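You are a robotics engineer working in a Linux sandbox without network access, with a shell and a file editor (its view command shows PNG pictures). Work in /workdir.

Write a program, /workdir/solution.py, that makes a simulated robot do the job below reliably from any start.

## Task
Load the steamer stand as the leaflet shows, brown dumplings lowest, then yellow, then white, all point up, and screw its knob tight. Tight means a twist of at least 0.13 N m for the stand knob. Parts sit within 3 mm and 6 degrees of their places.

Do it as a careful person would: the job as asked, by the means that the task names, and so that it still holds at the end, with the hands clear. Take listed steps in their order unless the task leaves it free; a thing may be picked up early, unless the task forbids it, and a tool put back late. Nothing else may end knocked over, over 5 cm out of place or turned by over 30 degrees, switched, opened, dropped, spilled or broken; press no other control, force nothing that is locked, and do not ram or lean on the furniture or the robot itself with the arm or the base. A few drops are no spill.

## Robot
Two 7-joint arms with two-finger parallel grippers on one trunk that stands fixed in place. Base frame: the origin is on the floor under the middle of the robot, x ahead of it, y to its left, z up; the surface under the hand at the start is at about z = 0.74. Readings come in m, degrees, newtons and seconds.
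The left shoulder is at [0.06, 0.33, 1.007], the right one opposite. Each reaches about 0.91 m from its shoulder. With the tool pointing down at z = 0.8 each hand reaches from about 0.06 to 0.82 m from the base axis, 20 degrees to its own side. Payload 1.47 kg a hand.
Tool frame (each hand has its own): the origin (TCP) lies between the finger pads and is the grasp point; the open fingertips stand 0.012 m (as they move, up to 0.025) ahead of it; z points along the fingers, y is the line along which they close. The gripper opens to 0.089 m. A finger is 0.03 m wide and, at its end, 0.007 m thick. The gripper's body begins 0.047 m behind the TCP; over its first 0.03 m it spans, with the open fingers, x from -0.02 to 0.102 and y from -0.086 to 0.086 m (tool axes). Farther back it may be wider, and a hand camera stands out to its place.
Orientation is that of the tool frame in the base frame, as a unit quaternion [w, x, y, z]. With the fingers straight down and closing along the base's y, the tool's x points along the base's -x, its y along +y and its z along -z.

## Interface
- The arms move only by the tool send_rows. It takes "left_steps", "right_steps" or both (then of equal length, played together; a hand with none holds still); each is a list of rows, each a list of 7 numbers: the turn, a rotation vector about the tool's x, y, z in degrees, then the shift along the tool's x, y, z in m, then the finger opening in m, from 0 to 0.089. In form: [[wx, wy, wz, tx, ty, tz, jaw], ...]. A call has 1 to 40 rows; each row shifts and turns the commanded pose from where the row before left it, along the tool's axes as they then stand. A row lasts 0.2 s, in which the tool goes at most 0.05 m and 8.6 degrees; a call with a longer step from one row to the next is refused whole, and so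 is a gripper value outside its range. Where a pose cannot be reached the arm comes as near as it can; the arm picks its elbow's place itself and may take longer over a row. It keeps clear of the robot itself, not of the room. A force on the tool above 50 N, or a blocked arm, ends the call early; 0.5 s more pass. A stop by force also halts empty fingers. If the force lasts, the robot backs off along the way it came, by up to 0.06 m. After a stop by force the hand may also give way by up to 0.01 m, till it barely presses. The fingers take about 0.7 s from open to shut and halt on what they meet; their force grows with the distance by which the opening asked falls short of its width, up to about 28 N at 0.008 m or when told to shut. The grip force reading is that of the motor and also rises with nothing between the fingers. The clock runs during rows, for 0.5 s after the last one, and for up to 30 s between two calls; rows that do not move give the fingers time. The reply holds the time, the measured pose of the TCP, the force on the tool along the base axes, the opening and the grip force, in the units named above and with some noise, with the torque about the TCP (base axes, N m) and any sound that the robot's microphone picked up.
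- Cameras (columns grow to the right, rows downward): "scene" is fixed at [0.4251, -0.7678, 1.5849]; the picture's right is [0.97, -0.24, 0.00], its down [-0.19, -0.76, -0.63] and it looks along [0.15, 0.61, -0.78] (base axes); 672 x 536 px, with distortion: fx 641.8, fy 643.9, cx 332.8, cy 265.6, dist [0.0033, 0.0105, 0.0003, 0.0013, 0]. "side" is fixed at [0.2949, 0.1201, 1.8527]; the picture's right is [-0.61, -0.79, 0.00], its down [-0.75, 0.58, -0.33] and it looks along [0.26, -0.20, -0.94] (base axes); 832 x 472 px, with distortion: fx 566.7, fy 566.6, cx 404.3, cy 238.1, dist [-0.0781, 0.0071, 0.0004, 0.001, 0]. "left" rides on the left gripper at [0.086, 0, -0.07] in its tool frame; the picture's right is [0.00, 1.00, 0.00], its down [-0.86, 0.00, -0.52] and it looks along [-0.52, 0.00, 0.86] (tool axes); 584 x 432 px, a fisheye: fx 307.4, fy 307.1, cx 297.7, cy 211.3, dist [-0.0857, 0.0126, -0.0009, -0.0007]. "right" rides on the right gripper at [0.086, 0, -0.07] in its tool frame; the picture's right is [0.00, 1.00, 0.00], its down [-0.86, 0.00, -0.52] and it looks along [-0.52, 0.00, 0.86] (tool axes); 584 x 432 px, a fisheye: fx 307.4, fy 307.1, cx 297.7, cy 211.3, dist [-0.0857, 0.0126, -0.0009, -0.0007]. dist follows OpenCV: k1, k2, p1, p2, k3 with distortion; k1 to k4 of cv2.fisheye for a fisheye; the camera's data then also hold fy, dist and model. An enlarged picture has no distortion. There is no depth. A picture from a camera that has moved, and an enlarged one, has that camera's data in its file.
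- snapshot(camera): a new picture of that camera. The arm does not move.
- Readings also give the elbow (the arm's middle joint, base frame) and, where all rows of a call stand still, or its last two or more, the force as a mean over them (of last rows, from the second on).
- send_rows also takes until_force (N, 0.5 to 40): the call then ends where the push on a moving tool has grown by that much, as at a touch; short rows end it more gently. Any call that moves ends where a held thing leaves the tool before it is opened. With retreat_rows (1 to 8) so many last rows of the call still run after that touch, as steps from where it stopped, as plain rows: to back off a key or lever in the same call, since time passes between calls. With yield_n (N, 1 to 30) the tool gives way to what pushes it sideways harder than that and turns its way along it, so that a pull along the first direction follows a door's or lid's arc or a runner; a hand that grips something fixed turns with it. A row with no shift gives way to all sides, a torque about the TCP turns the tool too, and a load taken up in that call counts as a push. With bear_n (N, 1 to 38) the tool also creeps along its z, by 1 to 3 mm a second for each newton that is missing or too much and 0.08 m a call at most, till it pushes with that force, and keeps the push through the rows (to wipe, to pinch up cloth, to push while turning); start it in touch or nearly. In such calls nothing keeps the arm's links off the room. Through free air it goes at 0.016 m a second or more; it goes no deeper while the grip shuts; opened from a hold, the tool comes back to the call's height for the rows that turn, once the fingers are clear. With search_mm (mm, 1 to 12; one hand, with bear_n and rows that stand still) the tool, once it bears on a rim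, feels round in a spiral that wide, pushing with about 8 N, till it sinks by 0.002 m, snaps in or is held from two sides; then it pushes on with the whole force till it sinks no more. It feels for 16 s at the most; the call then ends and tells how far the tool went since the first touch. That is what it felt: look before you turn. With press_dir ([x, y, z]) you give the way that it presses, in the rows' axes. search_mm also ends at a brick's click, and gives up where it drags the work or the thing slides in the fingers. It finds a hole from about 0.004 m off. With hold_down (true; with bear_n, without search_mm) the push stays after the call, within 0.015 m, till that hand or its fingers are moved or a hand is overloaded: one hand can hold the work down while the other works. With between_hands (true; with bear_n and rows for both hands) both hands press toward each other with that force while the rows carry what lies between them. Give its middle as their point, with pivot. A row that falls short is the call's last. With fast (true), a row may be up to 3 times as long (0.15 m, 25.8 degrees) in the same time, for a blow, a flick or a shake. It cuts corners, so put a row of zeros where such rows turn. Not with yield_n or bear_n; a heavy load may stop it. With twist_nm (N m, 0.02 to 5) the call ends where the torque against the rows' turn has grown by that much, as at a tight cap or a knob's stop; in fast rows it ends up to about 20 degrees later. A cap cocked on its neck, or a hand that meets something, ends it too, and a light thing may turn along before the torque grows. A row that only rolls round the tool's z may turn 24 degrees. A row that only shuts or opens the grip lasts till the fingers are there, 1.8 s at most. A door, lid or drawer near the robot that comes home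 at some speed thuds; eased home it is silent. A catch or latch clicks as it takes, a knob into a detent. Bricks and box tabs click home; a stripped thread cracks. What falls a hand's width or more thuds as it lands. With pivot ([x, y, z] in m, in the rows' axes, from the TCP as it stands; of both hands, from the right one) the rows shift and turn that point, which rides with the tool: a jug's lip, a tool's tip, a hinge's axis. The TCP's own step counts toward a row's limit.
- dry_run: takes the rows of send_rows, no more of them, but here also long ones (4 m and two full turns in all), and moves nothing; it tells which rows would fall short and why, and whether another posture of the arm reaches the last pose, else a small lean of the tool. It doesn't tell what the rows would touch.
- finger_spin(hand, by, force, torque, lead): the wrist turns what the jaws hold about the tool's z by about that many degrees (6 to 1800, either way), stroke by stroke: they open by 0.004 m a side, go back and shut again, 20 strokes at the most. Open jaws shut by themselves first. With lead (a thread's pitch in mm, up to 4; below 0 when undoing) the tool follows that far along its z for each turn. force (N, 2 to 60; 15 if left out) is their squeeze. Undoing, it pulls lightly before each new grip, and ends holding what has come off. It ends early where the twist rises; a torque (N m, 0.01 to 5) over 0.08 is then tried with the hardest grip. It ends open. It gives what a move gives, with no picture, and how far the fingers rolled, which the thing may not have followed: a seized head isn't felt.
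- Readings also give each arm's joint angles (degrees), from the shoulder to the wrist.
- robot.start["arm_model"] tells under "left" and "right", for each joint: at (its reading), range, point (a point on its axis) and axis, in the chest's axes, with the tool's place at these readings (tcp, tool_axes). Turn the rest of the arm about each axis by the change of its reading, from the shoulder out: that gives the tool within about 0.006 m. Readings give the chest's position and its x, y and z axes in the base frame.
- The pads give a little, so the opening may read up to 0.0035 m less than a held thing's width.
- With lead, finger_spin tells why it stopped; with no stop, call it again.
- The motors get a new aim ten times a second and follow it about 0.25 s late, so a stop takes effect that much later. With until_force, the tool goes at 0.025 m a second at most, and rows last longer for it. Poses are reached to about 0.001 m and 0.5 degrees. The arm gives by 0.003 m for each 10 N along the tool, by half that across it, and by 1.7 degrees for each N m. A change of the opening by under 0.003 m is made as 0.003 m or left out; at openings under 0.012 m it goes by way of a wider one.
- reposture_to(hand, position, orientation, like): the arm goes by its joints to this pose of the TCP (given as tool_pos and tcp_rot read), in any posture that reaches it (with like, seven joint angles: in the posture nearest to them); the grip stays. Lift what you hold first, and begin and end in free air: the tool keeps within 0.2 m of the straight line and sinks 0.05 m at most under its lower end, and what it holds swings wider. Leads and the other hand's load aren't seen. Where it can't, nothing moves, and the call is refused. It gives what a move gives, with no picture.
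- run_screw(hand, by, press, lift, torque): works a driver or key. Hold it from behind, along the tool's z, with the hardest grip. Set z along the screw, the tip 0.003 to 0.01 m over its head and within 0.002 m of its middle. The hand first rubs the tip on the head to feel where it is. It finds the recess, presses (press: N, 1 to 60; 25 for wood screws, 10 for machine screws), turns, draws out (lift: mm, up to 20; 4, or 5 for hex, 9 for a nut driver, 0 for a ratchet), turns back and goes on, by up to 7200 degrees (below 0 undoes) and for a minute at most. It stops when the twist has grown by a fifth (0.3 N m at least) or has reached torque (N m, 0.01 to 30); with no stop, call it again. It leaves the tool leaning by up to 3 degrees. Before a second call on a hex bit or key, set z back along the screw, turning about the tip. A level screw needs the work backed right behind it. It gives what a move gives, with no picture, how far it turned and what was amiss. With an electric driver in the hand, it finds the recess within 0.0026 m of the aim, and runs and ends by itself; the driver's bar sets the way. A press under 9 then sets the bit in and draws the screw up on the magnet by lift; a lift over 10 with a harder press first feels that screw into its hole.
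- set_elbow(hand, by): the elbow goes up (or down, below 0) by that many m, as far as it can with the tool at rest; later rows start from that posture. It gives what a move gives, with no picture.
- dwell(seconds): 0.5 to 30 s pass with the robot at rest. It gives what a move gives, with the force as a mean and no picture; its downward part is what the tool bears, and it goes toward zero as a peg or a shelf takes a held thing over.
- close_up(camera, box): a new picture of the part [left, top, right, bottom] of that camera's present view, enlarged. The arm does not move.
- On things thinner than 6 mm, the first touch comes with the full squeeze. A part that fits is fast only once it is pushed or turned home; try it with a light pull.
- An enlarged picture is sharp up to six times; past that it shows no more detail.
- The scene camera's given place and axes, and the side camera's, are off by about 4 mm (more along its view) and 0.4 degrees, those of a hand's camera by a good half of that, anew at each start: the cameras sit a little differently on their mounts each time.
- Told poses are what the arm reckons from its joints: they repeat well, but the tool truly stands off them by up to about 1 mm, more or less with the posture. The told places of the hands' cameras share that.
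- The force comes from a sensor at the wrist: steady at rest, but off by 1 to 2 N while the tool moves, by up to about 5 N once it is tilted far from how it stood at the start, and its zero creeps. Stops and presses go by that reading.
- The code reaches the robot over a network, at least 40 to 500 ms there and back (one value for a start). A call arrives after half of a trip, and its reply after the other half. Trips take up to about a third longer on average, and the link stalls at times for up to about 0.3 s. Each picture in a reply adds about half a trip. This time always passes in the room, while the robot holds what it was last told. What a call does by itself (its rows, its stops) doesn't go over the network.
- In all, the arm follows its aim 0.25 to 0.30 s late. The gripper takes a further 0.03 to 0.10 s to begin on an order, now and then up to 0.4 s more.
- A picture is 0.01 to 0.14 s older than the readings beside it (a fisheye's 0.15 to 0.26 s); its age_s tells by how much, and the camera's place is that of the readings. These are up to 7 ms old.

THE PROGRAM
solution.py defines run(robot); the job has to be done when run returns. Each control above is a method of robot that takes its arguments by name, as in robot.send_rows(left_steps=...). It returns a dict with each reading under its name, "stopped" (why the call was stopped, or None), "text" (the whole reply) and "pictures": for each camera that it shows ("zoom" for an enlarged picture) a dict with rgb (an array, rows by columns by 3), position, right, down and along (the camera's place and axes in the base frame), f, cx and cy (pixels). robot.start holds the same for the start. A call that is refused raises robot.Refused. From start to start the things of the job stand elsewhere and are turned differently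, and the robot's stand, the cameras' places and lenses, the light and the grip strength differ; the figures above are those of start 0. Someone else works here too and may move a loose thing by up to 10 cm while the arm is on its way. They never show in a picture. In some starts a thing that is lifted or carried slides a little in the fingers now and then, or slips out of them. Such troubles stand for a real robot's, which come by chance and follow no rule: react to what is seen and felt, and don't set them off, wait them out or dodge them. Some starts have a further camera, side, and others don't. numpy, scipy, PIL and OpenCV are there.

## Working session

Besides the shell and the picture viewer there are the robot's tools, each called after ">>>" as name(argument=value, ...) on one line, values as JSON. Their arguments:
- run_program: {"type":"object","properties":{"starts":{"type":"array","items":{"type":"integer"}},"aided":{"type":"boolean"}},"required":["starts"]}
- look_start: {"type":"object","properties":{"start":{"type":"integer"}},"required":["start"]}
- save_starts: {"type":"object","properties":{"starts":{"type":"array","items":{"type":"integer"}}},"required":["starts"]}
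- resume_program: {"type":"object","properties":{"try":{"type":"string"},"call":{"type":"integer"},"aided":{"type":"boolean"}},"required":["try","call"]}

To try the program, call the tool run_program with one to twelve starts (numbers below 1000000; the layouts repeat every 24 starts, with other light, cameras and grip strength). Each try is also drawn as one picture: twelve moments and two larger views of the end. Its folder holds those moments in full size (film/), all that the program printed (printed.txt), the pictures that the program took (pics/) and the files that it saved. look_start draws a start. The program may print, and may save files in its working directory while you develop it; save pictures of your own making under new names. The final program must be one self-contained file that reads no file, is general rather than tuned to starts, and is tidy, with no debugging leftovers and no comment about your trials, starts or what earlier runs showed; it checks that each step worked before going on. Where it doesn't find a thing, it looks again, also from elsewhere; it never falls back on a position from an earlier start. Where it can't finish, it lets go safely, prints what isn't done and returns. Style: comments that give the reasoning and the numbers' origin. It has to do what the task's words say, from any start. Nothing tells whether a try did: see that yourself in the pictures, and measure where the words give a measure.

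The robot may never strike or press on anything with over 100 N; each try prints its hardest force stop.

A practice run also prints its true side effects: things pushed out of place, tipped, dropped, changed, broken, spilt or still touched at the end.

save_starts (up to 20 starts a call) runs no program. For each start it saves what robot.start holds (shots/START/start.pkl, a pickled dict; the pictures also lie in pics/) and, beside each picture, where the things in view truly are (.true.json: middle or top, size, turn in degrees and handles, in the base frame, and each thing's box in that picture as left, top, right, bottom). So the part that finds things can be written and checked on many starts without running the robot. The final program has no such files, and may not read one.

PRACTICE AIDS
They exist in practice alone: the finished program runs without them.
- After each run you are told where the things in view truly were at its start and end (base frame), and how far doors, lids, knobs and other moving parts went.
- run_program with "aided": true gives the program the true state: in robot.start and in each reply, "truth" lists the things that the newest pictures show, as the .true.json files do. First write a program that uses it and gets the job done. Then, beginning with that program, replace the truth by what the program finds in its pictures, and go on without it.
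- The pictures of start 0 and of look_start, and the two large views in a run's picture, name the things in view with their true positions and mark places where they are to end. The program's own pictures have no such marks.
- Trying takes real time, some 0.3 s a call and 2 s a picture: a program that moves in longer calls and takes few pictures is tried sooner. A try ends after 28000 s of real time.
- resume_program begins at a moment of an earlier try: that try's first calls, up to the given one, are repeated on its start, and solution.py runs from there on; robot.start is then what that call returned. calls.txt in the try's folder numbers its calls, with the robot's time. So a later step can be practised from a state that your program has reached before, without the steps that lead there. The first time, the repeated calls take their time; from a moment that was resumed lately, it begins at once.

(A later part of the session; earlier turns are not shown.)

```bash
cd /workdir && cat src/d_arm.py; cat exp/log.py; cat dev.py; cat build.sh
```

```text
class Stuck(Exception):
    """The job cannot go on."""


class Mishap(Exception):
    """A step went wrong in a way that another look and another try may mend."""


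def between(start, end, step, angle, least=1):
    """The poses that divide the straight way from start to end, the last being end."""
    spin = turn_between(start[1], end[1])
    count = max(int(max(np.linalg.norm(end[0] - start[0]) / step, np.linalg.norm(spin) / angle) + 1), least)
    return [(start[0] + share * (end[0] - start[0]), start[1] @ turn(share * spin))
            for share in np.arange(1, count + 1) / count]


def azimuth_of(pose):
    return bearing(pose[1][:, 1]) + 90


def grip_pose(part, azimuth, lean=45):
    tcp, axes = corner_pose(part.shape.grip * UP, azimuth, part.shape.width, lean)
    tip = upright(part.axis).T
    return part.foot + tip @ tcp, tip @ axes


def in_hand(part, pose):
    """A part as a load, in the tool frame of that pose."""
    tcp, axes = pose
    return Part(part.kind, axes.T @ (part.foot - tcp), axis=axes.T @ part.axis, cup=part.cup - azimuth_of(pose))


def holding(load, foot, azimuth):
    """The pose in which a load stands upright with its underside at foot."""
    axes = tool_axes(azimuth)
    axes = upright(axes @ load.axis) @ axes
    return foot - axes @ load.foot, axes


@lru_cache
def hand_points(gap):
    """The hand's faces as balls (x, y, z, radius) so close that the rod cannot pass between."""
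    found = []
    for low, high in hand_boxes(gap):
        step, radius = (0.003, 0) if min(high - low) < 0.02 else (0.01, 0.005)
        low, high = low + 0.6 * radius, high - 0.6 * radius
        grid = np.stack(np.meshgrid(*[np.linspace(a, b, int((b - a) / step) + 2) for a, b in zip(low, high)]), -1)
        found.append(np.insert(grid[((grid == low) | (grid == high)).any(-1)], 3, radius, axis=1))
    return np.vstack(found)


class Chain:
    """Foresees an arm's joint angles, for many postures at once.

    The robot follows a straight way with the least turn of its joints. Where the upper arm
    is upright and the hand in line with the forearm, as they tend to be over this table,
    that can spin the shoulder to its end, and then the arm shakes hard.
    """

    def __init__(self, model, chest):
        self.at, self.axes, self.tool = np.array(model["at"]), np.array(model["axis"]), np.transpose(model["tool_axes"])
        self.points, self.tcp = np.add(model["point"], chest), np.add(model["tcp"], chest)
        self.sense = np.sign(self.axes[0, 2])    # one arm counts its turns backward

    def step(self, joints, pose):
        """The joints after a step of Newton's method toward a pose, and how far off they were."""
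        rot, shift, axes, points = np.eye(3)[None], np.zeros((len(joints), 3)), [], []
        for axis, point, change in zip(self.axes, self.points, (joints - self.at).T):
            points.append(shift + rot @ point)
            rot = rot @ turn(change[:, None] * axis)
            axes.append(rot @ axis)
            shift = points[-1] - rot @ point
        tcp = shift + rot @ self.tcp
        error = np.c_[pose[0] - tcp, Rotation.from_matrix(pose[1] @ (rot @ self.tool).transpose(0, 2, 1)).as_rotvec()]
        effect = np.concatenate([np.cross(axes, tcp - points), axes], 2).transpose(1, 0, 2)
        off = np.linalg.norm(error, axis=1)
        damping = (1e-5 + off ** 2)[:, None, None] * np.eye(6)
        change = effect @ np.linalg.solve(effect.transpose(0, 2, 1) @ effect + damping, error[..., None])
        return joints + np.degrees(change[..., 0]), off

    def follow(self, joints, poses):
        """For straight ways through these poses: how near the joints that turn a link about itself
        get to their ends (1 at the end, more if a pose is out of reach), and how far all of them go.
        The third joint is the one that runs away, so it is given a wider margin."""
        twist, way, joints = 0, 0, np.atleast_2d(joints)
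        for start, end in zip(poses, poses[1:]):
            for pose in between(start, end, 0.008, 2):
                last, (joints, off) = joints, self.step(self.step(joints, pose)[0], pose)
                twist = np.maximum(twist, (abs(joints[:, ::2]) / (175, 130, 175, 175)).max(1) + (off > 0.004))
                way += np.linalg.norm(joints - last, axis=1)
        return twist, way

    def posture_for(self, poses):
        """The posture at the first pose from which the way through the others is the calmest."""
        first = self.sense * bearing(poses[0][0] - self.points[0])
        joints = np.array([(first - elbow, 15 * lean, elbow, 130, wrist, bend, -wrist) for elbow, lean, (wrist, bend) in
                           product((-60, -30, 0, 30, 60), (-1, 1), ((0, -15), (-70, 25), (0, 25), (70, 25)))], float)
        for _ in range(25):
            joints, off = self.step(joints, poses[0])
        twist, way = self.follow(joints, poses)
        return joints[np.argmin(way / 500 + twist + abs(joints[:, 2]) / 175 + (twist > CALM) + 100 * off)]


class Arm:
    """One arm with its gripper and camera."""

    def __init__(self, robot, side):
        self.robot, self.side = robot, side
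        self.note(robot.start)
        self.chain = Chain(robot.start["arm_model"][side], robot.start["chest position"])
        self.shoulder = self.chain.points[0]
        self.jaw = min(self.gap, OPEN)
        self.mount = None
        self.load = None    # the held part, in the tool frame
        self.source = None  # the pose in which it was picked up

    def note(self, reply):
        w, x, y, z = reply[self.side + "_tcp_rot"]
        self.axes = Rotation.from_quat([x, y, z, w]).as_matrix()
        self.tcp = np.array(reply[self.side + "_tool_pos"])
        self.force = np.array(reply[self.side + "_wrist_force"])
        self.torque = np.array(reply[self.side + "_wrist_torque"])
        self.gap = reply[self.side + "_finger_gap"]
        self.squeeze = reply[self.side + "_finger_force"]
        self.joints = reply[self.side + "_joint angles"]
        self.reply = reply
        return reply

    @property
    def pose(self):
        return self.tcp, self.axes

    @property
    def azimuth(self):
        return azimuth_of(self.pose)

    def rows(self, poses, step, angle):
        rows, last = [], self.pose
        for goal in poses:
            if rows and np.allclose(goal[0], last[0]) and np.allclose(goal[1], last[1]):
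                continue
            for pose in between(last, goal, step, angle):
                rows.append([*turn_between(last[1], pose[1]), *last[1].T @ (pose[0] - last[0]), self.jaw])
                last = pose
            rows.append([0, 0, 0, 0, 0, 0, self.jaw])    # so that the corner is not cut
        return [[float(value) for value in row] for row in rows]

    def send(self, rows, **limits):
        """Plays rows; tells whether they all ran."""
        for first in range(0, len(rows), 40):
            if self.note(self.robot.send_rows(**{self.side + "_steps": rows[first:first + 40]}, **limits))["stopped"]:
                return False
        return True

    def move(self, *poses, step=0.04, **limits):
        """Goes straight from pose to pose and lets the arm settle; tells whether it got there."""
        rows = self.rows(poses, step, 8)
        return self.send(rows + rows[-1:], **limits) and np.linalg.norm(self.tcp - poses[-1][0]) < 0.008

    def go(self, *poses, **options):
        if not self.move(*poses, **options):
            raise Mishap(f"the {self.side} hand did not get through ({self.reply['stopped'] or 'out of reach'})")

    def reaches(self, *poses):
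        reply = self.robot.dry_run(**{self.side + "_steps": self.rows(poses, 0.2, 45)})
        return not any("would fall short" in key for key in reply)

    def grip(self, jaw):
        self.jaw = jaw
        self.send([[0, 0, 0, 0, 0, 0, jaw]])

    def rest(self):
        self.send([[0, 0, 0, 0, 0, 0, self.jaw]] * 3)

    def roll(self, degrees, rate, lead=0, **limits):
        """Turns about the tool's axis, rate degrees a row, going lead along it in all."""
        count = int(abs(degrees) / rate) + 1
        return self.send([[0, 0, float(degrees / count), 0, 0, float(lead / count), self.jaw]] * count, **limits)

    def press(self, depth, degrees=0):
        """A short step along and about the tool's axis, with still rows for a steady reading."""
        self.send([[0, 0, degrees / 2, 0, 0, depth / 2, self.jaw]] * 2 + [[0, 0, 0, 0, 0, 0, self.jaw]] * 2)

    @property
    def rolled(self):
        """The last joint's angle, growing as a right-hand screw is driven."""
        return self.chain.sense * self.joints[6]

    def reposture(self, pose, *onward):
        """Goes to a pose by the joints, into a good posture for the way on from there."""
        x, y, z, w = Rotation.from_matrix(pose[1]).as_quat().tolist()
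        self.note(self.robot.reposture_to(hand=self.side, position=pose[0].tolist(), orientation=[w, x, y, z],
                                          like=self.chain.posture_for([pose, *onward]).tolist()))

    def swing(self, pose):
        """How far the fingers point to the left of the line from the shoulder."""
        return wrap(azimuth_of(pose) - bearing(pose[0] - self.shoulder))

    def wrist(self, pose):
        """The wrist joint lies 0.247 behind the TCP and 0.076 off the tool's axis, toward
        the shoulder (from the arm model); it gets 0.642 from the shoulder at most."""
        along = pose[1][:, 2]
        back = pose[0] - 0.247 * along
        side = self.shoulder - back
        side -= along * (side @ along)
        return back + 0.076 * side / np.linalg.norm(side)

    def strain(self, pose):
        """0 while the arm is comfortable, 1 where it is stretched or folded to its limit."""
        span = np.linalg.norm(self.wrist(pose) - self.shoulder)
        return max(0, (span - 0.595) / 0.047, (0.25 - span) / 0.08)

    def balls(self, pose, gap, load=None):
        """The hand, the wrist, the forearm's end and the load as balls, for clearance()."""
        tcp, axes = pose
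        hand = hand_points(round(gap, 3))
        wrist = self.wrist(pose)
        joints = np.vstack([np.linspace(tcp - 0.19 * axes[:, 2], tcp - 0.27 * axes[:, 2], 3),
                            np.linspace(wrist, (wrist + self.shoulder) / 2 + 0.05 * UP, 6)])
        found = [np.column_stack([tcp + hand[:, :3] @ axes.T, hand[:, 3]]), np.column_stack([joints, np.full(9, 0.055)])]
        if load:
            ring = tcp + axes @ load.foot + 0.008 * UP + max(load.radius - 0.01, 0) * heading(np.arange(0, 360, 10))
            found.append(np.column_stack([ring, np.full(len(ring), 0.012)]))
        return np.vstack(found)

    def calibrate(self, picture):
        """Fits the camera's mount to a picture of the open fingers; tells whether it could."""
        self.lens, self.mount_axes = picture, self.axes.T @ camera_axes(picture)
        self.told = self.axes.T @ (picture["position"] - self.tcp)
        self.mount = fit_mount(View(picture, self.told, self.mount_axes), self.gap)
        return self.mount is not None

    def look(self, point, half):
        """An enlarged view of what lies within about half of point."""
        wide = View(self.lens, self.tcp + self.axes @ self.mount, self.axes @ self.mount_axes)
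        size = self.lens["rgb"].shape[1::-1]
        reach = np.clip(self.lens["f"] * np.arctan(half / np.linalg.norm(point - wide.place)), 40, 200)
        middle = np.clip(wide.pixels(point), reach, np.array(size) - reach)
        box = [int(v) for v in (*middle - reach, *middle + reach)]
        picture = self.robot.close_up(camera=self.side, box=box)["pictures"]["zoom"]
        self.axes = camera_axes(picture) @ self.mount_axes.T    # newer and finer than the readings
        self.tcp = picture["position"] - self.axes @ self.told
        view = View(picture, self.tcp + self.axes @ self.mount, camera_axes(picture), point)
        view.hide_hand(self.tcp, self.axes, self.gap)
        return view

    def held(self):
        """The held part in the base frame."""
        return Part(self.load.kind, self.tcp + self.axes @ self.load.foot, axis=self.axes @ self.load.axis,
                    cup=self.load.cup + self.azimuth)

    def holds(self):
        """A dumpling hardly keeps the fingers from their aim, but it loads their motor."""
        return self.gap > self.load.shape.width - 0.004 and self.squeeze > 0.35

import pickle as _pk, sys as _sys, time as _tm
_N=[0]; _TAG=['']; _TR=[[]]; _F=open('log.txt','w'); _C=[0,0.0]
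def _fmt(x):
    if isinstance(x,Part): return '<%s %s s%.2f tilt%.1f%s%s>'%(x.kind,_fmt(x.foot),x.score,tilt_of(x.axis),' cup%.1f'%x.cup if x.kind=='plate' else '',' c%.2f'%x.clear if hasattr(x,'clear') else '')
    if isinstance(x,(np.ndarray,list,tuple)): return '['+' '.join(_fmt(v) for v in x)+']'
    if isinstance(x,(float,np.floating)): return '%.4f'%x if abs(x)<2 else '%.1f'%x
    return str(x)[:90]
def _log(*a):
    _F.write('%d %.0fs v%d '%(_C[0],_C[1],_N[0])+' '.join(_fmt(x) for x in a)+'\n'); _F.flush()
def _near(P):
    T=[t for t in _TR[0] if apart(t['centre'],P)<.03 and 'stand'!=t['name'][-5:]]
    return min(T,key=lambda t:np.linalg.norm(np.array(t['centre'])-P)) if T else None
def _jlog(self,*a):
    ex=[]
    for x in a:
        if isinstance(x,Part) and a[0] in('examine','placed','load','knob','pose','turned'):
            c=x.middle; t=_near(c)
            ex=['| truth',t['name'],np.round((c-t['centre'])*1e3,1).tolist().__str__(),'tilt',t['tilt']] if t else []
    _log(*a,*ex)
Job.log=_jlog
class log: colours=(); clear=0
_fn=find_near
def find_near(view,part,within,across=None):
    log.clear=0; r=_fn(view,part,within,across)
    if part.kind!='plate':
        _log('near',_sys._getframe(1).f_code.co_name,part.kind,r is not None,[r.score if r else 0.],log.colours,float(log.clear))
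    return r
_look=Arm.look
def _logged(self,point,half):
    v=_look(self,point,half); _N[0]+=1
    tag=_TAG[0] or _sys._getframe(1).f_code.co_name
    rd={k:x for k,x in self.reply.items() if k not in('pictures','text','truth')}
    _pk.dump(dict(picture=v.picture,place=v.place,axes=v.axes,tcp=self.tcp,R=self.axes,gap=self.gap,read=rd,truth=_TR[0],point=point,half=half,side=self.side,mount=self.mount,load=self.load and dict(vars(self.load))),open('v%03d_%s.pkl'%(_N[0],tag),'wb'))
    return v
Arm.look=_logged
_ARMS=[]; _LAST=[None]; _ai=Arm.__init__
def _init(s,*a): _ai(s,*a); _ARMS.append(s)
Arm.__init__=_init
class _Spy:
    def __init__(s,r): s.r=r; s.start=r.start; s.Refused=r.Refused
    def __getattr__(s,n):
        def f(**k):
            r=getattr(s.r,n)(**k); _C[0]+=1; _C[1]=r.get('time_s',_C[1])
            _LAST[0]=r.get('truth') or _LAST[0]
            if n in('close_up','snapshot'): _TR[0]=r.get('truth',[])
            if r.get('stopped') and 'as much as was asked' not in r['stopped']: _log('STOPPED',r['stopped'][:90],r['stopped'][90:180])
            for a in _ARMS:
                if a.load and n=='send_rows' and r.get('truth') and a.jaw<.031:
                    w,x,y,z=r[a.side+'_tcp_rot']; R=Rotation.from_quat([x,y,z,w]).as_matrix(); t=np.array(r[a.side+'_tool_pos'])
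                    c=t+R@a.load.middle
                    T=[u for u in r['truth'] if a.load.kind in u['name'] and 'stand' not in u['name']]
                    if T:
                        u=min(T,key=lambda u:np.linalg.norm(u['centre']-c)); e=(u['centre']-c)*1e3
                        if np.linalg.norm(e)>3.5 or u['tilt']>5: _log('SLID',a.load.kind,np.round(e).tolist().__str__(),'tilt',u['tilt'],'at',t,r[a.side+'_finger_gap'],r[a.side+'_finger_force'])
            for key in r:
                if 'sound' in key or 'heard' in key or 'short' in key: _F.write('%d KEY %s %s %s\n'%(_C[0],key,r['text'][29:170].replace('\n',';') if n=='dry_run' else r[key],[np.round(a.joints).astype(int).tolist() for a in _ARMS if a.side+'_steps' in k] if n=='dry_run' else ''))
            return r
        return f
_run=run
def run(robot):
    try: _run(_Spy(robot))
    finally:
        _log('END cpu %.0f'%_tm.process_time())
        if _LAST[0]: _pk.dump(_LAST[0],open('last_truth.pk','wb'))
def _rel(a,c):
    T=[t for t in a.reply.get('truth',[]) if c in t['name']]
    if not T: return None
    p=a.tcp+a.axes@(-.015,0,finger_reach(a.gap)); t=min(T,key=lambda t:np.linalg.norm(t['centre']-p)); e=(t['centre']-p)*1e3
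    return '(%.1f %.1f %.1f) tilt%d'%(e@heading(a.azimuth),e@heading(a.azimuth+90),e[2],t['tilt'])
def _yaw(a): return [t['yaw'] for t in a.reply.get('truth',[]) if t['name'].endswith('stand')]
import pickle,glob,sys
from PIL import Image
for f in ['a_head','b_view','c_find','d_scene']:
    try: exec(open(f'/workdir/src/{f}.py').read())
    except FileNotFoundError: pass
class log: pass
def q2R(q): return Rotation.from_quat([q[1],q[2],q[3],q[0]]).as_matrix()
def mount_of(pic,rd,h):
    R=q2R(rd[h+'_tcp_rot']); M=R.T@camera_axes(pic); told=R.T@(pic['position']-rd[h+'_tool_pos'])
    return fit_mount(View(pic,told,M),rd[h+'_finger_gap']),M,told
def mkview(pic,rd,h,mt):
    A=camera_axes(pic); R=A@mt[1].T; t=np.array(rd[h+'_tool_pos'])
    v=View(pic,t+R@mt[0],A); v.hide_hand(t,R,rd[h+'_finger_gap']); v.read=rd; v.R=R; v.t=t; return v
_m={}
def old(name,start=0):
    p=pickle.load(open(name+'.pkl','rb')); rd=p['read']
    h=min(('left','right'),key=lambda h:np.linalg.norm(p['position']-rd[h+'_tool_pos']))
    if (start,h) not in _m:
        st=pickle.load(open(f'/workdir/shots/{start}/start.pkl','rb')); _m[start,h]=mount_of(st['pictures'][h],st,h)
    return mkview(p,rd,h,_m[start,h])
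def u8(a,lo=None,hi=None):
    a=np.asarray(a,float)
    if a.ndim==2: a=np.repeat(((a-(lo if lo is not None else a.min()))/((hi if hi is not None else a.max())-(lo if lo is not None else a.min())))[...,None]*255,3,2)
    return np.clip(a,0,255).astype(np.uint8)
def sheet(ims,out,cols,w,labels=None):
    ims=[cv2.resize(u8(i),(w,int(w*i.shape[0]/i.shape[1])),interpolation=cv2.INTER_AREA if i.shape[1]>w else cv2.INTER_LINEAR) for i in ims]
    h=max(i.shape[0] for i in ims); M=np.zeros((h*((len(ims)+cols-1)//cols),w*cols,3),np.uint8)
    for k,i in enumerate(ims):
        if labels:
            for j,l in enumerate(str(labels[k]).split('\n')): cv2.putText(i,l,(2,11+12*j),0,0.38,(255,0,255),1)
        M[k//cols*h:k//cols*h+i.shape[0],k%cols*w:k%cols*w+w]=i
    Image.fromarray(M).save(out)
np.set_printoptions(precision=4,suppress=True,linewidth=200)
def new(f):
    d=pickle.load(open(f,'rb'))
    if f[5:8]<'017':
        t=d['picture']['position']-d['R']@np.array([.086,0,-.07])
        d['place']=d['place']+d['R']@np.array([-1.4e-3,0,0.95e-3])+t-d['tcp']; d['tcp']=t
    v=View(d['picture'],d['place'],d['axes'],d.get('point')); v.hide_hand(d['tcp'],d['R'],d['gap']); v.d=d; v.name=f[5:-4]; return v
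def truth(v,n): return [t for t in v.d['truth'] if n in t['name']]
def G(pat): return sorted(glob.glob('runs/'+pat+'.pkl'))
def scatter(groups,xl,yl,xr,yr,S=520):
    im=np.full((S,S,3),255,np.uint8); f=lambda x,y:(int((x-xr[0])/(xr[1]-xr[0])*S),int(S-(y-yr[0])/(yr[1]-yr[0])*S))
    for x in np.linspace(*xr,11): cv2.line(im,f(x,yr[0]),f(x,yr[1]),(225,225,225)); cv2.putText(im,'%.2g'%round(x,3),(f(x,0)[0],S-4),0,.35,(0,0,0))
    for y in np.linspace(*yr,11): cv2.line(im,f(xr[0],y),f(xr[1],y),(225,225,225)); cv2.putText(im,'%.2g'%round(y,3),(0,f(0,y)[1]),0,.35,(0,0,0))
    for X,Y,col,m in groups:
        for x,y in zip(X,Y): cv2.drawMarker(im,f(x,y),col,cv2.MARKER_TILTED_CROSS,7) if m else cv2.circle(im,f(x,y),2,col,-1)
    cv2.putText(im,f'x:{xl} y:{yl}',(40,14),0,.5,(255,0,0)); return im
#!/bin/sh
cd /workdir; cat src/a_head.py src/b_view.py src/c_find.py src/d_scene.py src/d_arm.py src/e_job.py > all.py
if [ "$1" = dev ]; then cat all.py exp/log.py > solution.py; else grep -v '^ *self\.log(\|^ *log\.[a-z]* = ' all.py > solution.py; fi
[ -n "$2" ] && cat $2 >> solution.py
python3 -c "import ast;ast.parse(open('solution.py').read())"; wc -l solution.py
```

```bash
cd /workdir && sed -n 1,300p src/e_job.py
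```

```text
class Job:
    def __init__(self, robot):
        self.robot = robot
        self.arms = self.left, self.right = Arm(robot, "left"), Arm(robot, "right")
        self.busy = None    # the arm that is not parked
        self.scene = None
        self.failures = 0   # of the present step
        self.dice = np.random.default_rng(0)

    # Getting about

    def routes(self, arm, goal):
        """The ways to a pose that clear everything and seem within reach, the lowest first:
        up, across and down, if need be by way of a point nearer the robot."""
        obstacles = self.scene.obstacles() if self.scene else np.zeros((0, 4))
        start, gap = arm.pose, max(arm.gap, arm.jaw)
        if clearance(arm.balls(goal, arm.jaw, arm.load), obstacles) < -0.002:
            return
        strain = max(0.9, arm.strain(start), arm.strain(goal)) + 0.01
        for z, back in product(np.arange(min(start[0][2], goal[0][2]), 1.12, 0.02), (0, 0.05, 0.1, 0.15)):
            first, last = ((at_height(tcp, max(z, tcp[2])), axes) for tcp, axes in (start, goal))
            middle = moved(between(first, last, np.inf, np.inf, 2)[0], (-back, 0, 0))
            poses = [first] + between(first, middle, 0.015, 5) + between(middle, last, 0.015, 5)
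            if (all(arm.strain(pose) < strain for pose in poses) and
                    all(clearance(arm.balls(pose, gap, arm.load), obstacles) > 0.01 for pose in poses)):
                yield [first, middle, last, goal] if back else [first, last, goal]

    def try_routes(self, arm, goal, *onward, twist=0.95):
        """Takes the first route that the joints can follow, also on from the goal; tells whether there was one."""
        for route in islice(self.routes(arm, goal), 8):
            if arm.chain.follow(arm.joints, [arm.pose, *route, *onward])[0] < twist and arm.reaches(*route):
                arm.go(*route)
                return True
        return False

    def aloft(self, arm, pose):
        """A pose near the given one that is in easy reach, clear of the leaflet and so high over
        the rod that a move by the joints, which may sink by 5 cm, passes over everything."""
        way = pose[0] - arm.shoulder
        return at_height(arm.shoulder + min(apart(way, 0 * way), 0.66) * heading(bearing(way)), 1.02), pose[1]

    def rise(self, arm):
        """Goes aloft; another lean of the hand may spare the arm a twist on the way."""
        tcp, axes = self.aloft(arm, arm.pose)
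        goals = [(tcp, axes)] + [(tcp, tool_axes(arm.azimuth, lean)) for lean in (25, 65, 5)]
        if arm.tcp[2] < 1 and not any(self.try_routes(arm, goal, twist=twist) for twist in (CALM, 0.95) for goal in goals):
            arm.go(moved(arm.pose, 0.04 * UP), (tcp, axes), step=0.01)

    def travel(self, arm, goal, *onward):
        """Goes to a pose on straight ways; if these or the ways onward would twist the arm,
        first by the joints to above it."""
        self.use(arm)
        if not self.try_routes(arm, goal, *onward, twist=CALM + 0.07 * bool(arm.load)):
            self.rise(arm)
            arm.reposture(self.aloft(arm, goal), goal, *onward)
            if not self.try_routes(arm, goal, *onward):
                raise Mishap(f"the {arm.side} hand finds no free way")

    def park(self, arm):
        side = np.sign(arm.shoulder[1])
        self.rise(arm)
        arm.reposture((np.array([0.48, 0.48 * side, 1.02]), tool_axes(20 * side, 35)))

    def use(self, arm):
        """Only one arm is over the table's middle at a time."""
        if self.busy not in (None, arm):
            self.park(self.busy)
        self.busy = arm

    def to_rod(self, arm, swing, load=None):
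        """The azimuth from which to come to the rod, the wrist staying bent to the side of swing.
        A plate has to be turned to the stand's cups."""
        azimuth = bearing(self.scene.stand - arm.shoulder) + np.copysign(SWING, swing)
        return azimuth + wrap(self.scene.cup - load.cup - azimuth, 120) if load and load.kind == "plate" else azimuth

    def best_way(self, ways, floor, room, without=None, load=None):
        """Of (arm, poses, gap, cost, answer), the cost and the answer of the way that is the
        least strained and the nearest to having that much room from all that is over floor."""
        obstacles = self.scene.obstacles(without)
        obstacles = obstacles[obstacles[:, 3] > floor + 0.0005]
        best = (np.inf, None)
        for arm, poses, gap, cost, answer in ways:
            strain = max(map(arm.strain, poses))
            cost += ((abs(arm.swing(poses[0])) - SWING) / 50) ** 2 + 2 * strain ** 2
            cost += max(self.failures - 1, 0) * 0.5 * self.dice.random()    # not the same way that failed twice
            if strain < 1 and cost < best[0]:
                free = min(clearance(arm.balls(pose, gap, load), obstacles) for pose in poses)
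                cost += 6 * max(0, 1 - free / room) ** 2
                if free > -0.001 and cost < best[0]:
                    best = (cost, answer)
        return best

    # Looking

    def survey(self):
        """Looks down on the whole table with both hands."""
        views = []
        for arm, rows in ((self.left, (0.45, 0.66)), (self.right, (0.44, 0.55, 0.66))):
            self.use(arm)
            self.park(arm)
            side, arm.jaw = np.sign(arm.shoulder[1]), OPEN
            for x, y in [(x, 0.36) for x in rows] + [(x, 0.12) for x in rows[::-1]]:
                self.travel(arm, (np.array([x, y * side, 1.01]), tool_axes(0, 30)))
                if arm.mount is not None or arm.calibrate(self.robot.snapshot(camera=arm.side)["pictures"][arm.side]):
                    views.append(arm.look(np.array([x + 0.12, y * side, TRAY]), 0.18))
        self.scene = self.scene or Scene(views)
        if not self.scene.read(views):
            raise Mishap("the stand is not in sight")
        self.log("survey", self.scene.stand, [(part.kind[0], part.foot[:2], part.score) for part in self.scene.parts])

    def see_stack(self, arm):
        """Finds the top plate from close by."""
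        middle = at_height(self.scene.stand, self.scene.face)
        if not self.scene.find_stack([Patch(arm.look(middle - 0.02 * heading(arm.azimuth), 0.1), middle, 0.09)]):
            raise Mishap("the top plate is not where it was")
        self.log("stack", self.scene.stand, self.scene.cup)

    def see_load(self, arm):
        """Measures how the held part sits in the fingers, since it may have slid."""
        arm.load.foot[1] -= arm.load.middle[1]    # the pads have centred it
        view = arm.look(arm.held().middle, arm.load.radius + 0.015)
        held = arm.held()
        seen = find_near(view, held, 0.012, across=arm.axes[:, 1])
        self.log("load", arm.gap, arm.squeeze, held, seen)
        if seen is None or not arm.holds():
            raise Mishap(f"the {NAMES[held.kind]} is not seen in the fingers")
        if held.shape is DUMPLING and tilt_of(seen.axis) < 4:    # no more than the error of its measure
            seen.axis = held.axis
        arm.load = in_hand(seen, arm.pose)

    def look_down_on_stack(self, arm):
        arm.jaw, azimuth = 0.08, self.to_rod(arm, arm.swing(arm.pose))
        self.travel(arm, corner_pose(at_height(self.scene.stand, ROD_TOP + 0.04), azimuth, 0.03))
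        self.see_stack(arm)

    def look_round(self, arm, part):
        """Views of a part from its left, from above and from its right."""
        azimuth, views = bearing(part.foot - arm.shoulder), []
        self.use(arm)
        arm.jaw = 0.08
        for back, aside in ((0.13, 0.17), (0.03, 0), (0.13, -0.17)):
            place = at_height(part.foot + aside * heading(azimuth + 90), 0.95)
            if any(self.try_routes(arm, (place - (back + more) * heading(azimuth), tool_axes(azimuth, 35))) for more in (0, 0.1)):
                views.append(arm.look(part.middle, 0.06))
        return [view for view in views if not self.scene.hidden(view, at_height(part.middle, part.rings()[..., 2].min()))]

    def off_cup(self, arm, colour, cup, doubt=1):
        """How far a dumpling stands from its cup's middle; endless unless it is point up. Its lean
        is good to 3 degrees from straight above, and to doubt times that from aside."""
        place = self.scene.cups()[cup]
        seen = find_near(arm.look(place + 0.01 * UP, 0.04), Part(colour, place), 0.012)
        self.log("placed", seen, seen and seen.foot - place)
        return apart(seen.foot, place) if seen and tilt_of(seen.axis) < 3 + 3 * doubt else np.inf

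    # Picking up and putting down

    def plan_grip(self, part, seat, arrivals):
        """The cost of picking a part up, and the best (arm, azimuth, lean, pose at its seat).
        For a dumpling, arrivals holds the azimuth from which each arm would come to the cup."""
        ways = []
        for arm, lean, swing in product(arrivals or self.arms, (45, 55), sorted(range(-85, 86, 10), key=abs)):
            azimuth = bearing(part.foot - arm.shoulder) + swing
            arrival = arrivals[arm] if arrivals else self.to_rod(arm, swing, replace(part, cup=part.cup - azimuth))
            pose, last = grip_pose(part, azimuth, lean), grip_pose(Part(part.kind, seat), arrival, lean)
            cost = 1.5 * (lean != 45) + 6 * ((arm is self.left) != (part.kind == "plate")) + 2 * arm.strain(last) ** 2
            cost += ((arm.swing(last) - swing) / 90) ** 2 + (arm.swing(last) * swing < 400)
            cost += 2 * (part.kind == "plate" and abs(wrap(part.cup - azimuth, 120)) > 42)    # its holes are to show
            ways.append((arm, [pose, moved(pose, HOVER)], part.shape.width + 0.016, cost, (arm, azimuth, lean, last)))
        return self.best_way(ways, part.foot[2] + part.shape.grip, 0.008, part)

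    def settle(self, part):
        """Puts a part on the surface under it, unless it plainly lies askew or higher."""
        floor = self.scene.floor(part.foot)
        if tilt_of(part.axis) < 5 and part.foot[2] - floor[2] < 0.005:
            part.foot, part.axis = floor, UP

    def fetch(self, kind, seat, arrivals=None):
        """Gives an arm that holds a part of that kind, in a posture that suits the way to its seat."""
        scene = self.scene
        parts = [part for part in scene.parts if part.kind == kind]
        for part in parts:
            self.settle(part)
        plans = [(*self.plan_grip(part, seat, arrivals), part) for part in parts]
        cost, way, part = min(plans, key=lambda plan: plan[0] + 10 * max(0, 0.45 - scene.trust(plan[2]))
                              - 300 * max(0, plan[2].foot[2] - TRAY), default=(0, None, None))
        if way is None:
            raise Mishap(f"no {NAMES[kind]} is in sight and in reach")
        arm, azimuth, lean, last = way
        self.log("fetch", part, cost, arm.side, azimuth, lean)
        arm.jaw = part.shape.width + 0.025
        short = 0.055 * (kind == "plate") * heading(azimuth)    # or the fingers would hide its holes
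        pose = grip_pose(part, azimuth, lean)
        high = last[0][2] + 0.04 if part.shape is DUMPLING else last[0][2] - seat[2] + ROD_TOP + 0.016
        across = [(at_height(tcp, high), axes) for tcp, axes in (pose, last)]
        self.travel(arm, moved(pose, HOVER - short), moved(pose, HOVER), pose, *across, last)
        seen = find_near(arm.look(part.middle, part.radius + 0.035), part, 0.015)
        self.log("examine", seen)
        if kind != "plate" and not (seen and seen.score > part.shape.sure and tilt_of(seen.axis) < 3):
            seen = self.set_right(arm, part)
        if seen is None:
            scene.missed.append(part.foot)
            raise Mishap(f"the {NAMES[kind]} is not where it was seen")
        part.foot, part.cup, part.axis = seen.foot, seen.cup, seen.axis if kind == "plate" else UP
        self.settle(part)
        self.pick(arm, part, grip_pose(part, azimuth, lean))
        return arm

    def pick(self, arm, part, pose):
        """Takes hold of a part from just above it and lifts it."""
        opening = arm.jaw = part.shape.width + 0.014
        self.travel(arm, moved(pose, HOVER))
        arm.move(pose, step=0.005, until_force=4)
        self.log("lowered", arm.tcp - pose[0], arm.force)
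        if np.linalg.norm(arm.tcp - pose[0]) < 0.003:
            arm.grip(part.shape.jaw)
            self.log("closed", arm.gap, arm.squeeze)
            arm.rest()    # fingers that have overshot on a soft dumpling come back, and may then hold nothing
        self.log("gripped", arm.tcp - pose[0], arm.gap, arm.squeeze)
        if abs(arm.gap - part.shape.width) > 0.004 or arm.squeeze < 0.5:
            arm.grip(opening)
            arm.move(moved(pose, HOVER), step=0.015)
            raise Mishap(f"the fingers did not get hold of the {NAMES[part.kind]}")
        arm.load, arm.source = in_hand(part, arm.pose), arm.pose
        self.scene.take_away(part)
        arm.go(moved(pose, HOVER), step=0.015)

    def let_go(self, arm, opening):
        arm.grip(arm.load.shape.width + opening)
        arm.load = None

    def put_down(self, arm, pose):
        """Sets the held part down among the loose ones."""
        kind = arm.load.kind
        if pose is not arm.source or apart(arm.tcp, pose[0]) > 0.005:
            self.travel(arm, moved(pose, HOVER))
        arm.move(pose, step=0.005, until_force=4)
        self.let_go(arm, 0.014)
        self.scene.loose[kind] += 1
        arm.go(moved(pose, HOVER), step=0.015)

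    def empty_hands(self):
        """Puts back what is held; what has been lost counts as loose again, too. A dumpling
        may still hang between fingers that no longer feel it, so it is always brought back."""
        for arm in self.arms:
            if arm.load and (arm.holds() or arm.load.shape is DUMPLING):
                self.put_down(arm, arm.source)
            elif arm.load:
                self.scene.loose[arm.load.kind] += 1
                arm.load = None

    def plan_turn(self, part, floor):
        """How to take a part across its axis so that leaning the hand stands it up:
        (arm, pose, the lean at which to set it down). Between the leans of -35 and 65 degrees
        neither the camera nor the gripper's body comes lower than the fingertips."""
        ways, leans = [], range(-35, 66, 5)
        for arm, swing, lean in product(self.arms, range(-120, 121, 8), (-35, -25, 0, 25, 45, 55, 65)):
            axes = tool_axes(bearing(part.foot - arm.shoulder) + swing, lean)
            axis = axes.T @ part.axis
            if abs(axis[1]) < (0.5 if part.shape is DUMPLING else 0.15):
                pose = part.foot + 0.01 * part.axis - (finger_reach(part.shape.width) - 0.009) * axes[:, 2], axes
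                pose = over(pose, floor, part.shape.width)
                rest, last = min((tilt_of(tool_axes(0, last) @ axis), last) for last in leans)
                cost = min(rest, 70) / 8 + 30 * axis[1] ** 2 + 2 * (arm is self.left) + (last < 0)
                ways.append((arm, [pose, moved(pose, HOVER)], part.shape.width + 0.016, cost, (arm, pose, last)))
        return self.best_way(sorted(ways, key=lambda way: way[3]), floor, 0.005, part)[1]

    def plan_setting_down(self, arm, lean):
        """The pose in which the held part rests on a free spot, or None."""
        ways = []
        for (spot, cost), swing in product(self.scene.free_spots(), (0, -35, 35)):
            axes = tool_axes(bearing(spot - arm.shoulder) + swing, lean)
            pose = resting(arm.load.kind, spot, axes @ arm.load.axis).foot - axes @ arm.load.foot, axes
            pose = over(pose, spot[2], arm.gap)
            ways.append((arm, [pose], arm.gap + 0.016, cost + 3 * apart(spot, arm.tcp), pose))
        return self.best_way(sorted(ways, key=lambda way: way[3]), TRAY, 0.015, load=arm.load)[1]

    def set_right(self, arm, part):
        """Looks at a doubtful part from several sides. Gives it if it stands upright on the
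        table after all, and None if it is not there. A part that is toppled, or astray on the
        plate, is stood on a free spot, and the step has to begin again."""
        scene = self.scene
        floors = scene.face - np.linspace(CUP_DEPTH, 0, 3) if scene.on_plate(part) else [scene.floor(part.middle)[2]]
        views = self.look_round(arm, part)
        seen = find_pose(views, part, floors) if views else None
        self.log("pose", seen, seen and bearing(seen.axis), len(views))
        if seen is None or (tilt_of(seen.axis) < 1 and not scene.on_plate(part)):
            return seen
        part.foot, part.axis = seen.foot, seen.axis
        way = self.plan_turn(part, floors[-1])
        if way is None:
            raise Mishap(f"a fallen {NAMES[part.kind]} is out of reach")
        arm, pose, lean = way
        self.log("turn", arm.side, bearing(pose[1][:, 1]) + 90, 180 - tilt_of(pose[1][:, 2]), lean)
        self.pick(arm, part, pose)
        self.put_down(arm, self.plan_setting_down(arm, lean) or pose)
        raise Mishap(f"a fallen {NAMES[part.kind]} had to be set right")

    def clear_up(self):
```

```bash
cd /workdir && sed -n 301,570p src/e_job.py
```

```text
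        """Deals with the parts that have fallen onto the plate, or are known to lie."""
        scene, arm = self.scene, self.right
        for part in scene.parts:
            if part.kind != "plate" and (scene.on_plate(part) or tilt_of(part.axis) > 45):
                cup = int(apart(scene.cups(), part.middle).argmin()) if scene.plates else None
                if scene.on_plate(part) and part.kind == COLOURS[scene.plates - 1] and cup not in scene.filled:
                    self.look_down_on_stack(arm)
                    if self.off_cup(arm, part.kind, cup, doubt=3) < PLAY:
                        scene.take_away(part)
                        scene.filled.add(cup)
                        continue
                if self.set_right(arm, part) is None:
                    scene.missed.append(part.foot)
                    scene.seen.remove(part)

    # Loading the stand

    def feel_in(self, arm):
        """Eases the held part's bore over the rod's tip; tells whether it went. Their chamfers catch
        2.5 mm of error, if the hand yields to their push. Each blocked step adds some 1.5 N."""
        idle = arm.force
        for _ in range(12):
            push = arm.force - idle
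            self.log("feel", arm.held().foot[2] - ROD_TOP, push)
            if push[2] > 9 or arm.held().foot[2] < ROD_TOP - 0.005:
                break
            arm.move(moved(arm.pose, MM * (0.4 * (push[2] > 1.5) * at_height(push, 0) - 1.5 * UP)))
        return arm.held().foot[2] < ROD_TOP - 0.005

    def thread(self, arm, seat):
        """Lowers the held part over the rod till its underside rests at the height seat."""
        scene = self.scene
        azimuth = self.to_rod(arm, arm.swing(arm.pose), arm.load)
        short = (arm.load.radius + 0.018) * heading(azimuth)    # so that the rod shows beyond it
        for _ in range(2):
            above = holding(arm.load, at_height(scene.stand, ROD_TOP + 0.016), azimuth)
            self.travel(arm, moved(above, -short), above, moved(above, (seat - ROD_TOP - 0.016) * UP))
            self.see_load(arm)
            if arm.load.kind == "plate":
                azimuth += wrap(scene.cup - arm.load.cup - azimuth, 120)
            top = at_height(scene.stand, ROD_TOP)
            top, score = find_rod(arm.look(top, 0.02), top, 0.008)
            self.log("rod", top - scene.stand, score)
            if score < 0.27:
                raise Mishap("the rod is not where it was")
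            scene.stand = at_height(top, TABLE)
            above = holding(arm.load, top + 0.016 * UP, azimuth)
            arm.go(above, step=0.02)
            arm.move(moved(above, -0.014 * UP), step=0.004, until_force=8)    # takes out what the long step missed
            self.log("over", arm.tcp - above[0], turn_between(above[1], arm.axes))
            if not arm.holds():
                break
            if self.feel_in(arm):
                # A snug bore binds at 3 N now and then, so only 8 N count as a touch.
                arm.move(moved(arm.pose, (seat - 0.009 - arm.held().foot[2]) * UP), step=0.005, until_force=8)
                early = arm.held().foot[2] - seat    # by as much as it has slid down in the fingers
                self.log("seat", early, arm.force, arm.gap)
                if -0.005 < early < 0.011 or not arm.holds():    # if it slips out now, the rod leads it home
                    return
            arm.move((at_height(arm.tcp, above[0][2] + 0.01), arm.axes), step=0.01)
        raise Mishap(f"the {NAMES[arm.load.kind]} did not go down the rod")

    def withdraw(self, arm):
        self.let_go(arm, 0.01)
        arm.move(moved(arm.pose, 0.01 * UP - 0.03 * arm.axes[:, 2]), step=0.015)

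    def add_plate(self):
        scene = self.scene
        if not scene.plates:    # one cup toward the right shoulder puts all three in that hand's reach
            scene.cup = bearing(self.right.shoulder - scene.stand)
        seat = BOSS + STOREY * scene.plates
        arm = self.fetch("plate", at_height(scene.stand, seat))
        # Up first: held by its short hub alone, it is not to pass low over the other plates.
        self.travel(arm, moved(arm.pose, (ROD_TOP + 0.016 - arm.held().foot[2]) * UP))
        self.thread(arm, seat)
        # It may have turned in the fingers on its way down; the cups are to be one above another.
        seen = find_near(arm.look(arm.held().middle, 0.08), arm.held(), 0.012)
        self.log("turned", seen and wrap(scene.cup - seen.cup, 120), seen)
        if seen and 1 < abs(error := wrap(scene.cup - seen.cup, 120)) < 20:
            rod, spin = arm.held().foot, turn(error * UP)
            arm.move((rod + spin @ (arm.tcp - rod) + 0.5 * MM * UP, spin @ arm.axes))
        scene.plates, scene.filled = scene.plates + 1, set()
        self.withdraw(arm)

    def cup_poses(self, load, cup, azimuth):
        """For a held dumpling: as deep in a cup as the fingers can go, above that, and the way
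        back to where the plate can be seen."""
        pose = over(holding(load, self.scene.cups()[cup] + MM * UP, azimuth), self.scene.face, DUMPLING.width)
        return [pose] + [moved(pose, 0.035 * UP - back * heading(azimuth)) for back in np.linspace(0, 0.05, 6)]

    def plan_cup(self, arm, cup):
        """The azimuth from which a dumpling, as the arm holds it or will, best gets past the rod
        and the other dumplings; None if there is none."""
        sample, ways = Part("white", np.zeros(3)), []
        load = arm.load or in_hand(sample, grip_pose(sample, 0))
        for swing in sorted(range(-90, 91, 5), key=abs):
            azimuth = bearing(self.scene.cups()[cup] - arm.shoulder) + swing
            cost = 0.5 * bool(arm.load and swing * arm.swing(arm.pose) < 0)
            ways.append((arm, self.cup_poses(load, cup, azimuth), 0.036, cost, azimuth))
        return self.best_way(ways, self.scene.face, 0.0045, load=load)[1]

    def add_dumpling(self, colour):
        scene = self.scene
        cup = max({0, 1, 2} - scene.filled, key=lambda k: apart(scene.cups()[k], self.right.shoulder))
        arrivals = {arm: azimuth for arm in self.arms if (azimuth := self.plan_cup(arm, cup)) is not None}
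        if not arrivals:
            raise Mishap("a cup is out of reach")
        arm = self.fetch(colour, scene.cups()[cup], arrivals)
        azimuth = self.plan_cup(arm, cup) or arrivals[arm]
        self.log("cup", wrap(azimuth - bearing(scene.stand - arm.shoulder)), wrap(bearing(scene.stand - scene.cups()[cup]) - azimuth))
        pose, above, *_, before = self.cup_poses(arm.load, cup, azimuth)
        self.travel(arm, before, above, pose)
        self.see_load(arm)
        self.see_stack(arm)
        pose, above, *_, before = self.cup_poses(arm.load, cup, azimuth)
        arm.go(before, above, step=0.02)
        arm.move(pose, step=0.004, until_force=3)
        self.log("down", arm.tcp - pose[0], arm.gap, arm.squeeze)
        if np.linalg.norm(arm.tcp - pose[0]) > 0.008:
            raise Mishap("something is in the way to the cup")
        arm.grip(0.033)    # just over its width, so that the pads guide its last 9 mm of fall
        self.log("fell", _rel(arm, colour), arm.gap, arm.squeeze)
        self.let_go(arm, 0.007)
        arm.move(above, step=0.01)
        off = self.off_cup(arm, colour, cup)
        if 0.0016 < off < PLAY:    # it bounces toward one finger or the other, so they can centre it
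            arm.move(pose, step=0.004, until_force=3)
            arm.grip(0.031)
            self.log("nudge", _rel(arm, colour), arm.gap, arm.squeeze)
            arm.grip(0.037)
            arm.move(above, step=0.01)
            off = self.off_cup(arm, colour, cup)
        if off > PLAY:
            scene.loose[colour] += 1
            raise Mishap(f"a {NAMES[colour]} does not sit right")
        scene.filled.add(cup)
        arm.go(before, step=0.02)

    def fill_plate(self, colour):
        scene = self.scene
        while len(scene.filled) < 3:
            self.add_dumpling(colour)
            self.failures = 0
        self.look_down_on_stack(self.right)    # the last chance to mend what the next plate covers
        for cup in range(3):
            if self.off_cup(self.right, colour, cup, doubt=3) > PLAY:
                scene.filled.remove(cup)
                scene.loose[colour] += 1
        if len(scene.filled) < 3:
            raise Mishap(f"a {NAMES[colour]} has been disturbed")

    def add_sleeve(self):
        seat = self.scene.face + 0.010
        arm = self.fetch("sleeve", at_height(self.scene.stand, seat))
        self.thread(arm, seat)
        self.withdraw(arm)

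    def add_knob(self):
        if not self.scene.knob_on:
            arm = self.fetch("knob", at_height(self.scene.stand, KNOB_REST))
            self.thread(arm, KNOB_REST)
            self.withdraw(arm)
            self.scene.knob_on = True
        self.tighten(min(self.arms, key=lambda arm: apart(arm.shoulder, self.scene.stand)))

    # Screwing the knob down

    def tighten(self, arm):
        scene = self.scene
        self.look_down_on_stack(arm)
        knob = Part("knob", at_height(scene.stand, KNOB_REST))
        knob = find_near(arm.look(knob.middle, 0.04), knob, 0.008)
        self.log("knob", knob, scene.stand)
        if knob is None:
            scene.knob_on, scene.loose["knob"] = False, 1
            raise Mishap("the knob is not on the rod")
        arm.jaw, tcp = 0.044, knob.foot + 0.024 * UP    # the fingertips end just over its underside
        straight = bearing(tcp - arm.shoulder)
        self.travel(arm, (tcp + 0.05 * UP, tool_axes(straight, 0)),
                    *[(tcp, tool_axes(straight + roll, 0)) for roll in (0, 140, 0, -140)])
        arm.go((tcp, arm.axes), step=0.01, until_force=8)
        for stroke in range(14):    # the thread has 6.5 turns of 1 mm, and a stroke makes three quarters of one
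            arm.roll(-140 - arm.rolled, 23)
            arm.go((tcp, arm.axes))
            idle, start = arm.torque[2], arm.rolled
            arm.grip(0)
            if not arm.gap > 0.026:
                arm.grip(0.044)
                raise Mishap("the fingers did not get hold of the knob")
            # 5 N start the thread; up to 14 N then keep the stand from turning along when the knob seats.
            depth = min(3 + 1.5 * stroke, 9) * MM
            arm.press(depth)
            seated = not arm.roll(140 - start, 20, 0.0008, twist_nm=0.08)
            tcp = tcp - (arm.rolled - start) / 360 * MM * UP
            self.log("stroke", arm.rolled, arm.gap, arm.force, arm.torque[2], idle, _yaw(arm))
            if not seated:    # a stop takes the push off by itself
                arm.press(-depth)
            tight = seated and self.last_twist(arm, idle)
            arm.grip(0.044)
            if tight:
                arm.go(moved(arm.pose, 0.06 * UP))
                return arm.roll(-arm.rolled, 23)
        raise Mishap("the knob does not come tight")

    def last_twist(self, arm, idle):
        """Turns the seated knob on till it resists with 0.24 N m, well over the 0.13 asked for
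        and the readings' noise of 0.02; tells whether the wrist's range sufficed. The twist grows
        by 0.02 N m for each 4 degrees, and each 10 N of push hold the stand against 0.23 N m."""
        depth, twists = 0.010, [0, 0]
        arm.press(depth)
        while arm.rolled < 165 and np.mean(twists[-2:]) < 0.24 and len(twists) < 90:
            more = MM * (arm.force[2] < 18 and depth < 0.02)
            arm.press(more, 4)
            depth += more
            twists.append(arm.torque[2] - idle)
        self.log("twists", twists, arm.force, _yaw(arm))
        arm.press(-depth)
        return np.mean(twists[-2:]) >= 0.24

    # The whole

    def attempt(self, step, *arguments):
        """Does a step; after a mishap, begins it again with empty hands and a new look at everything."""
        self.failures = 0
        while self.failures < 8:
            try:
                if self.failures or not self.scene:
                    self.empty_hands()
                    self.survey()
                    self.clear_up()
                return step(*arguments)
            except (Mishap, self.robot.Refused) as why:
                print(f"Looking again: {why}.")
                self.log("MISHAP", why)
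                self.failures += 1
        raise Stuck

    def unfold(self):
        for arm in self.arms:
            arm.calibrate(self.robot.start["pictures"][arm.side])
        for arm in self.arms:
            self.park(arm)

    def run(self):
        steps = [step for colour in COLOURS for step in (
            (f"the plate for the {colour} dumplings", self.add_plate),
            (f"the {colour} dumplings", self.fill_plate, colour),
            (f"the sleeve over the {colour} dumplings", self.add_sleeve))] + [("the knob", self.add_knob)]
        try:
            self.unfold()
            while steps:
                self.attempt(*steps[0][1:])
                del steps[0]
            print("The stand is loaded and its knob is tight.")
        except (Stuck, self.robot.Refused):
            print("Not done:", ", ".join(step[0] for step in steps) + ".")
        try:
            self.empty_hands()
            self.use(None)
        except (Mishap, self.robot.Refused) as why:
            print(f"The hands are not parked: {why}.")


def run(robot):
    Job(robot).run()
```

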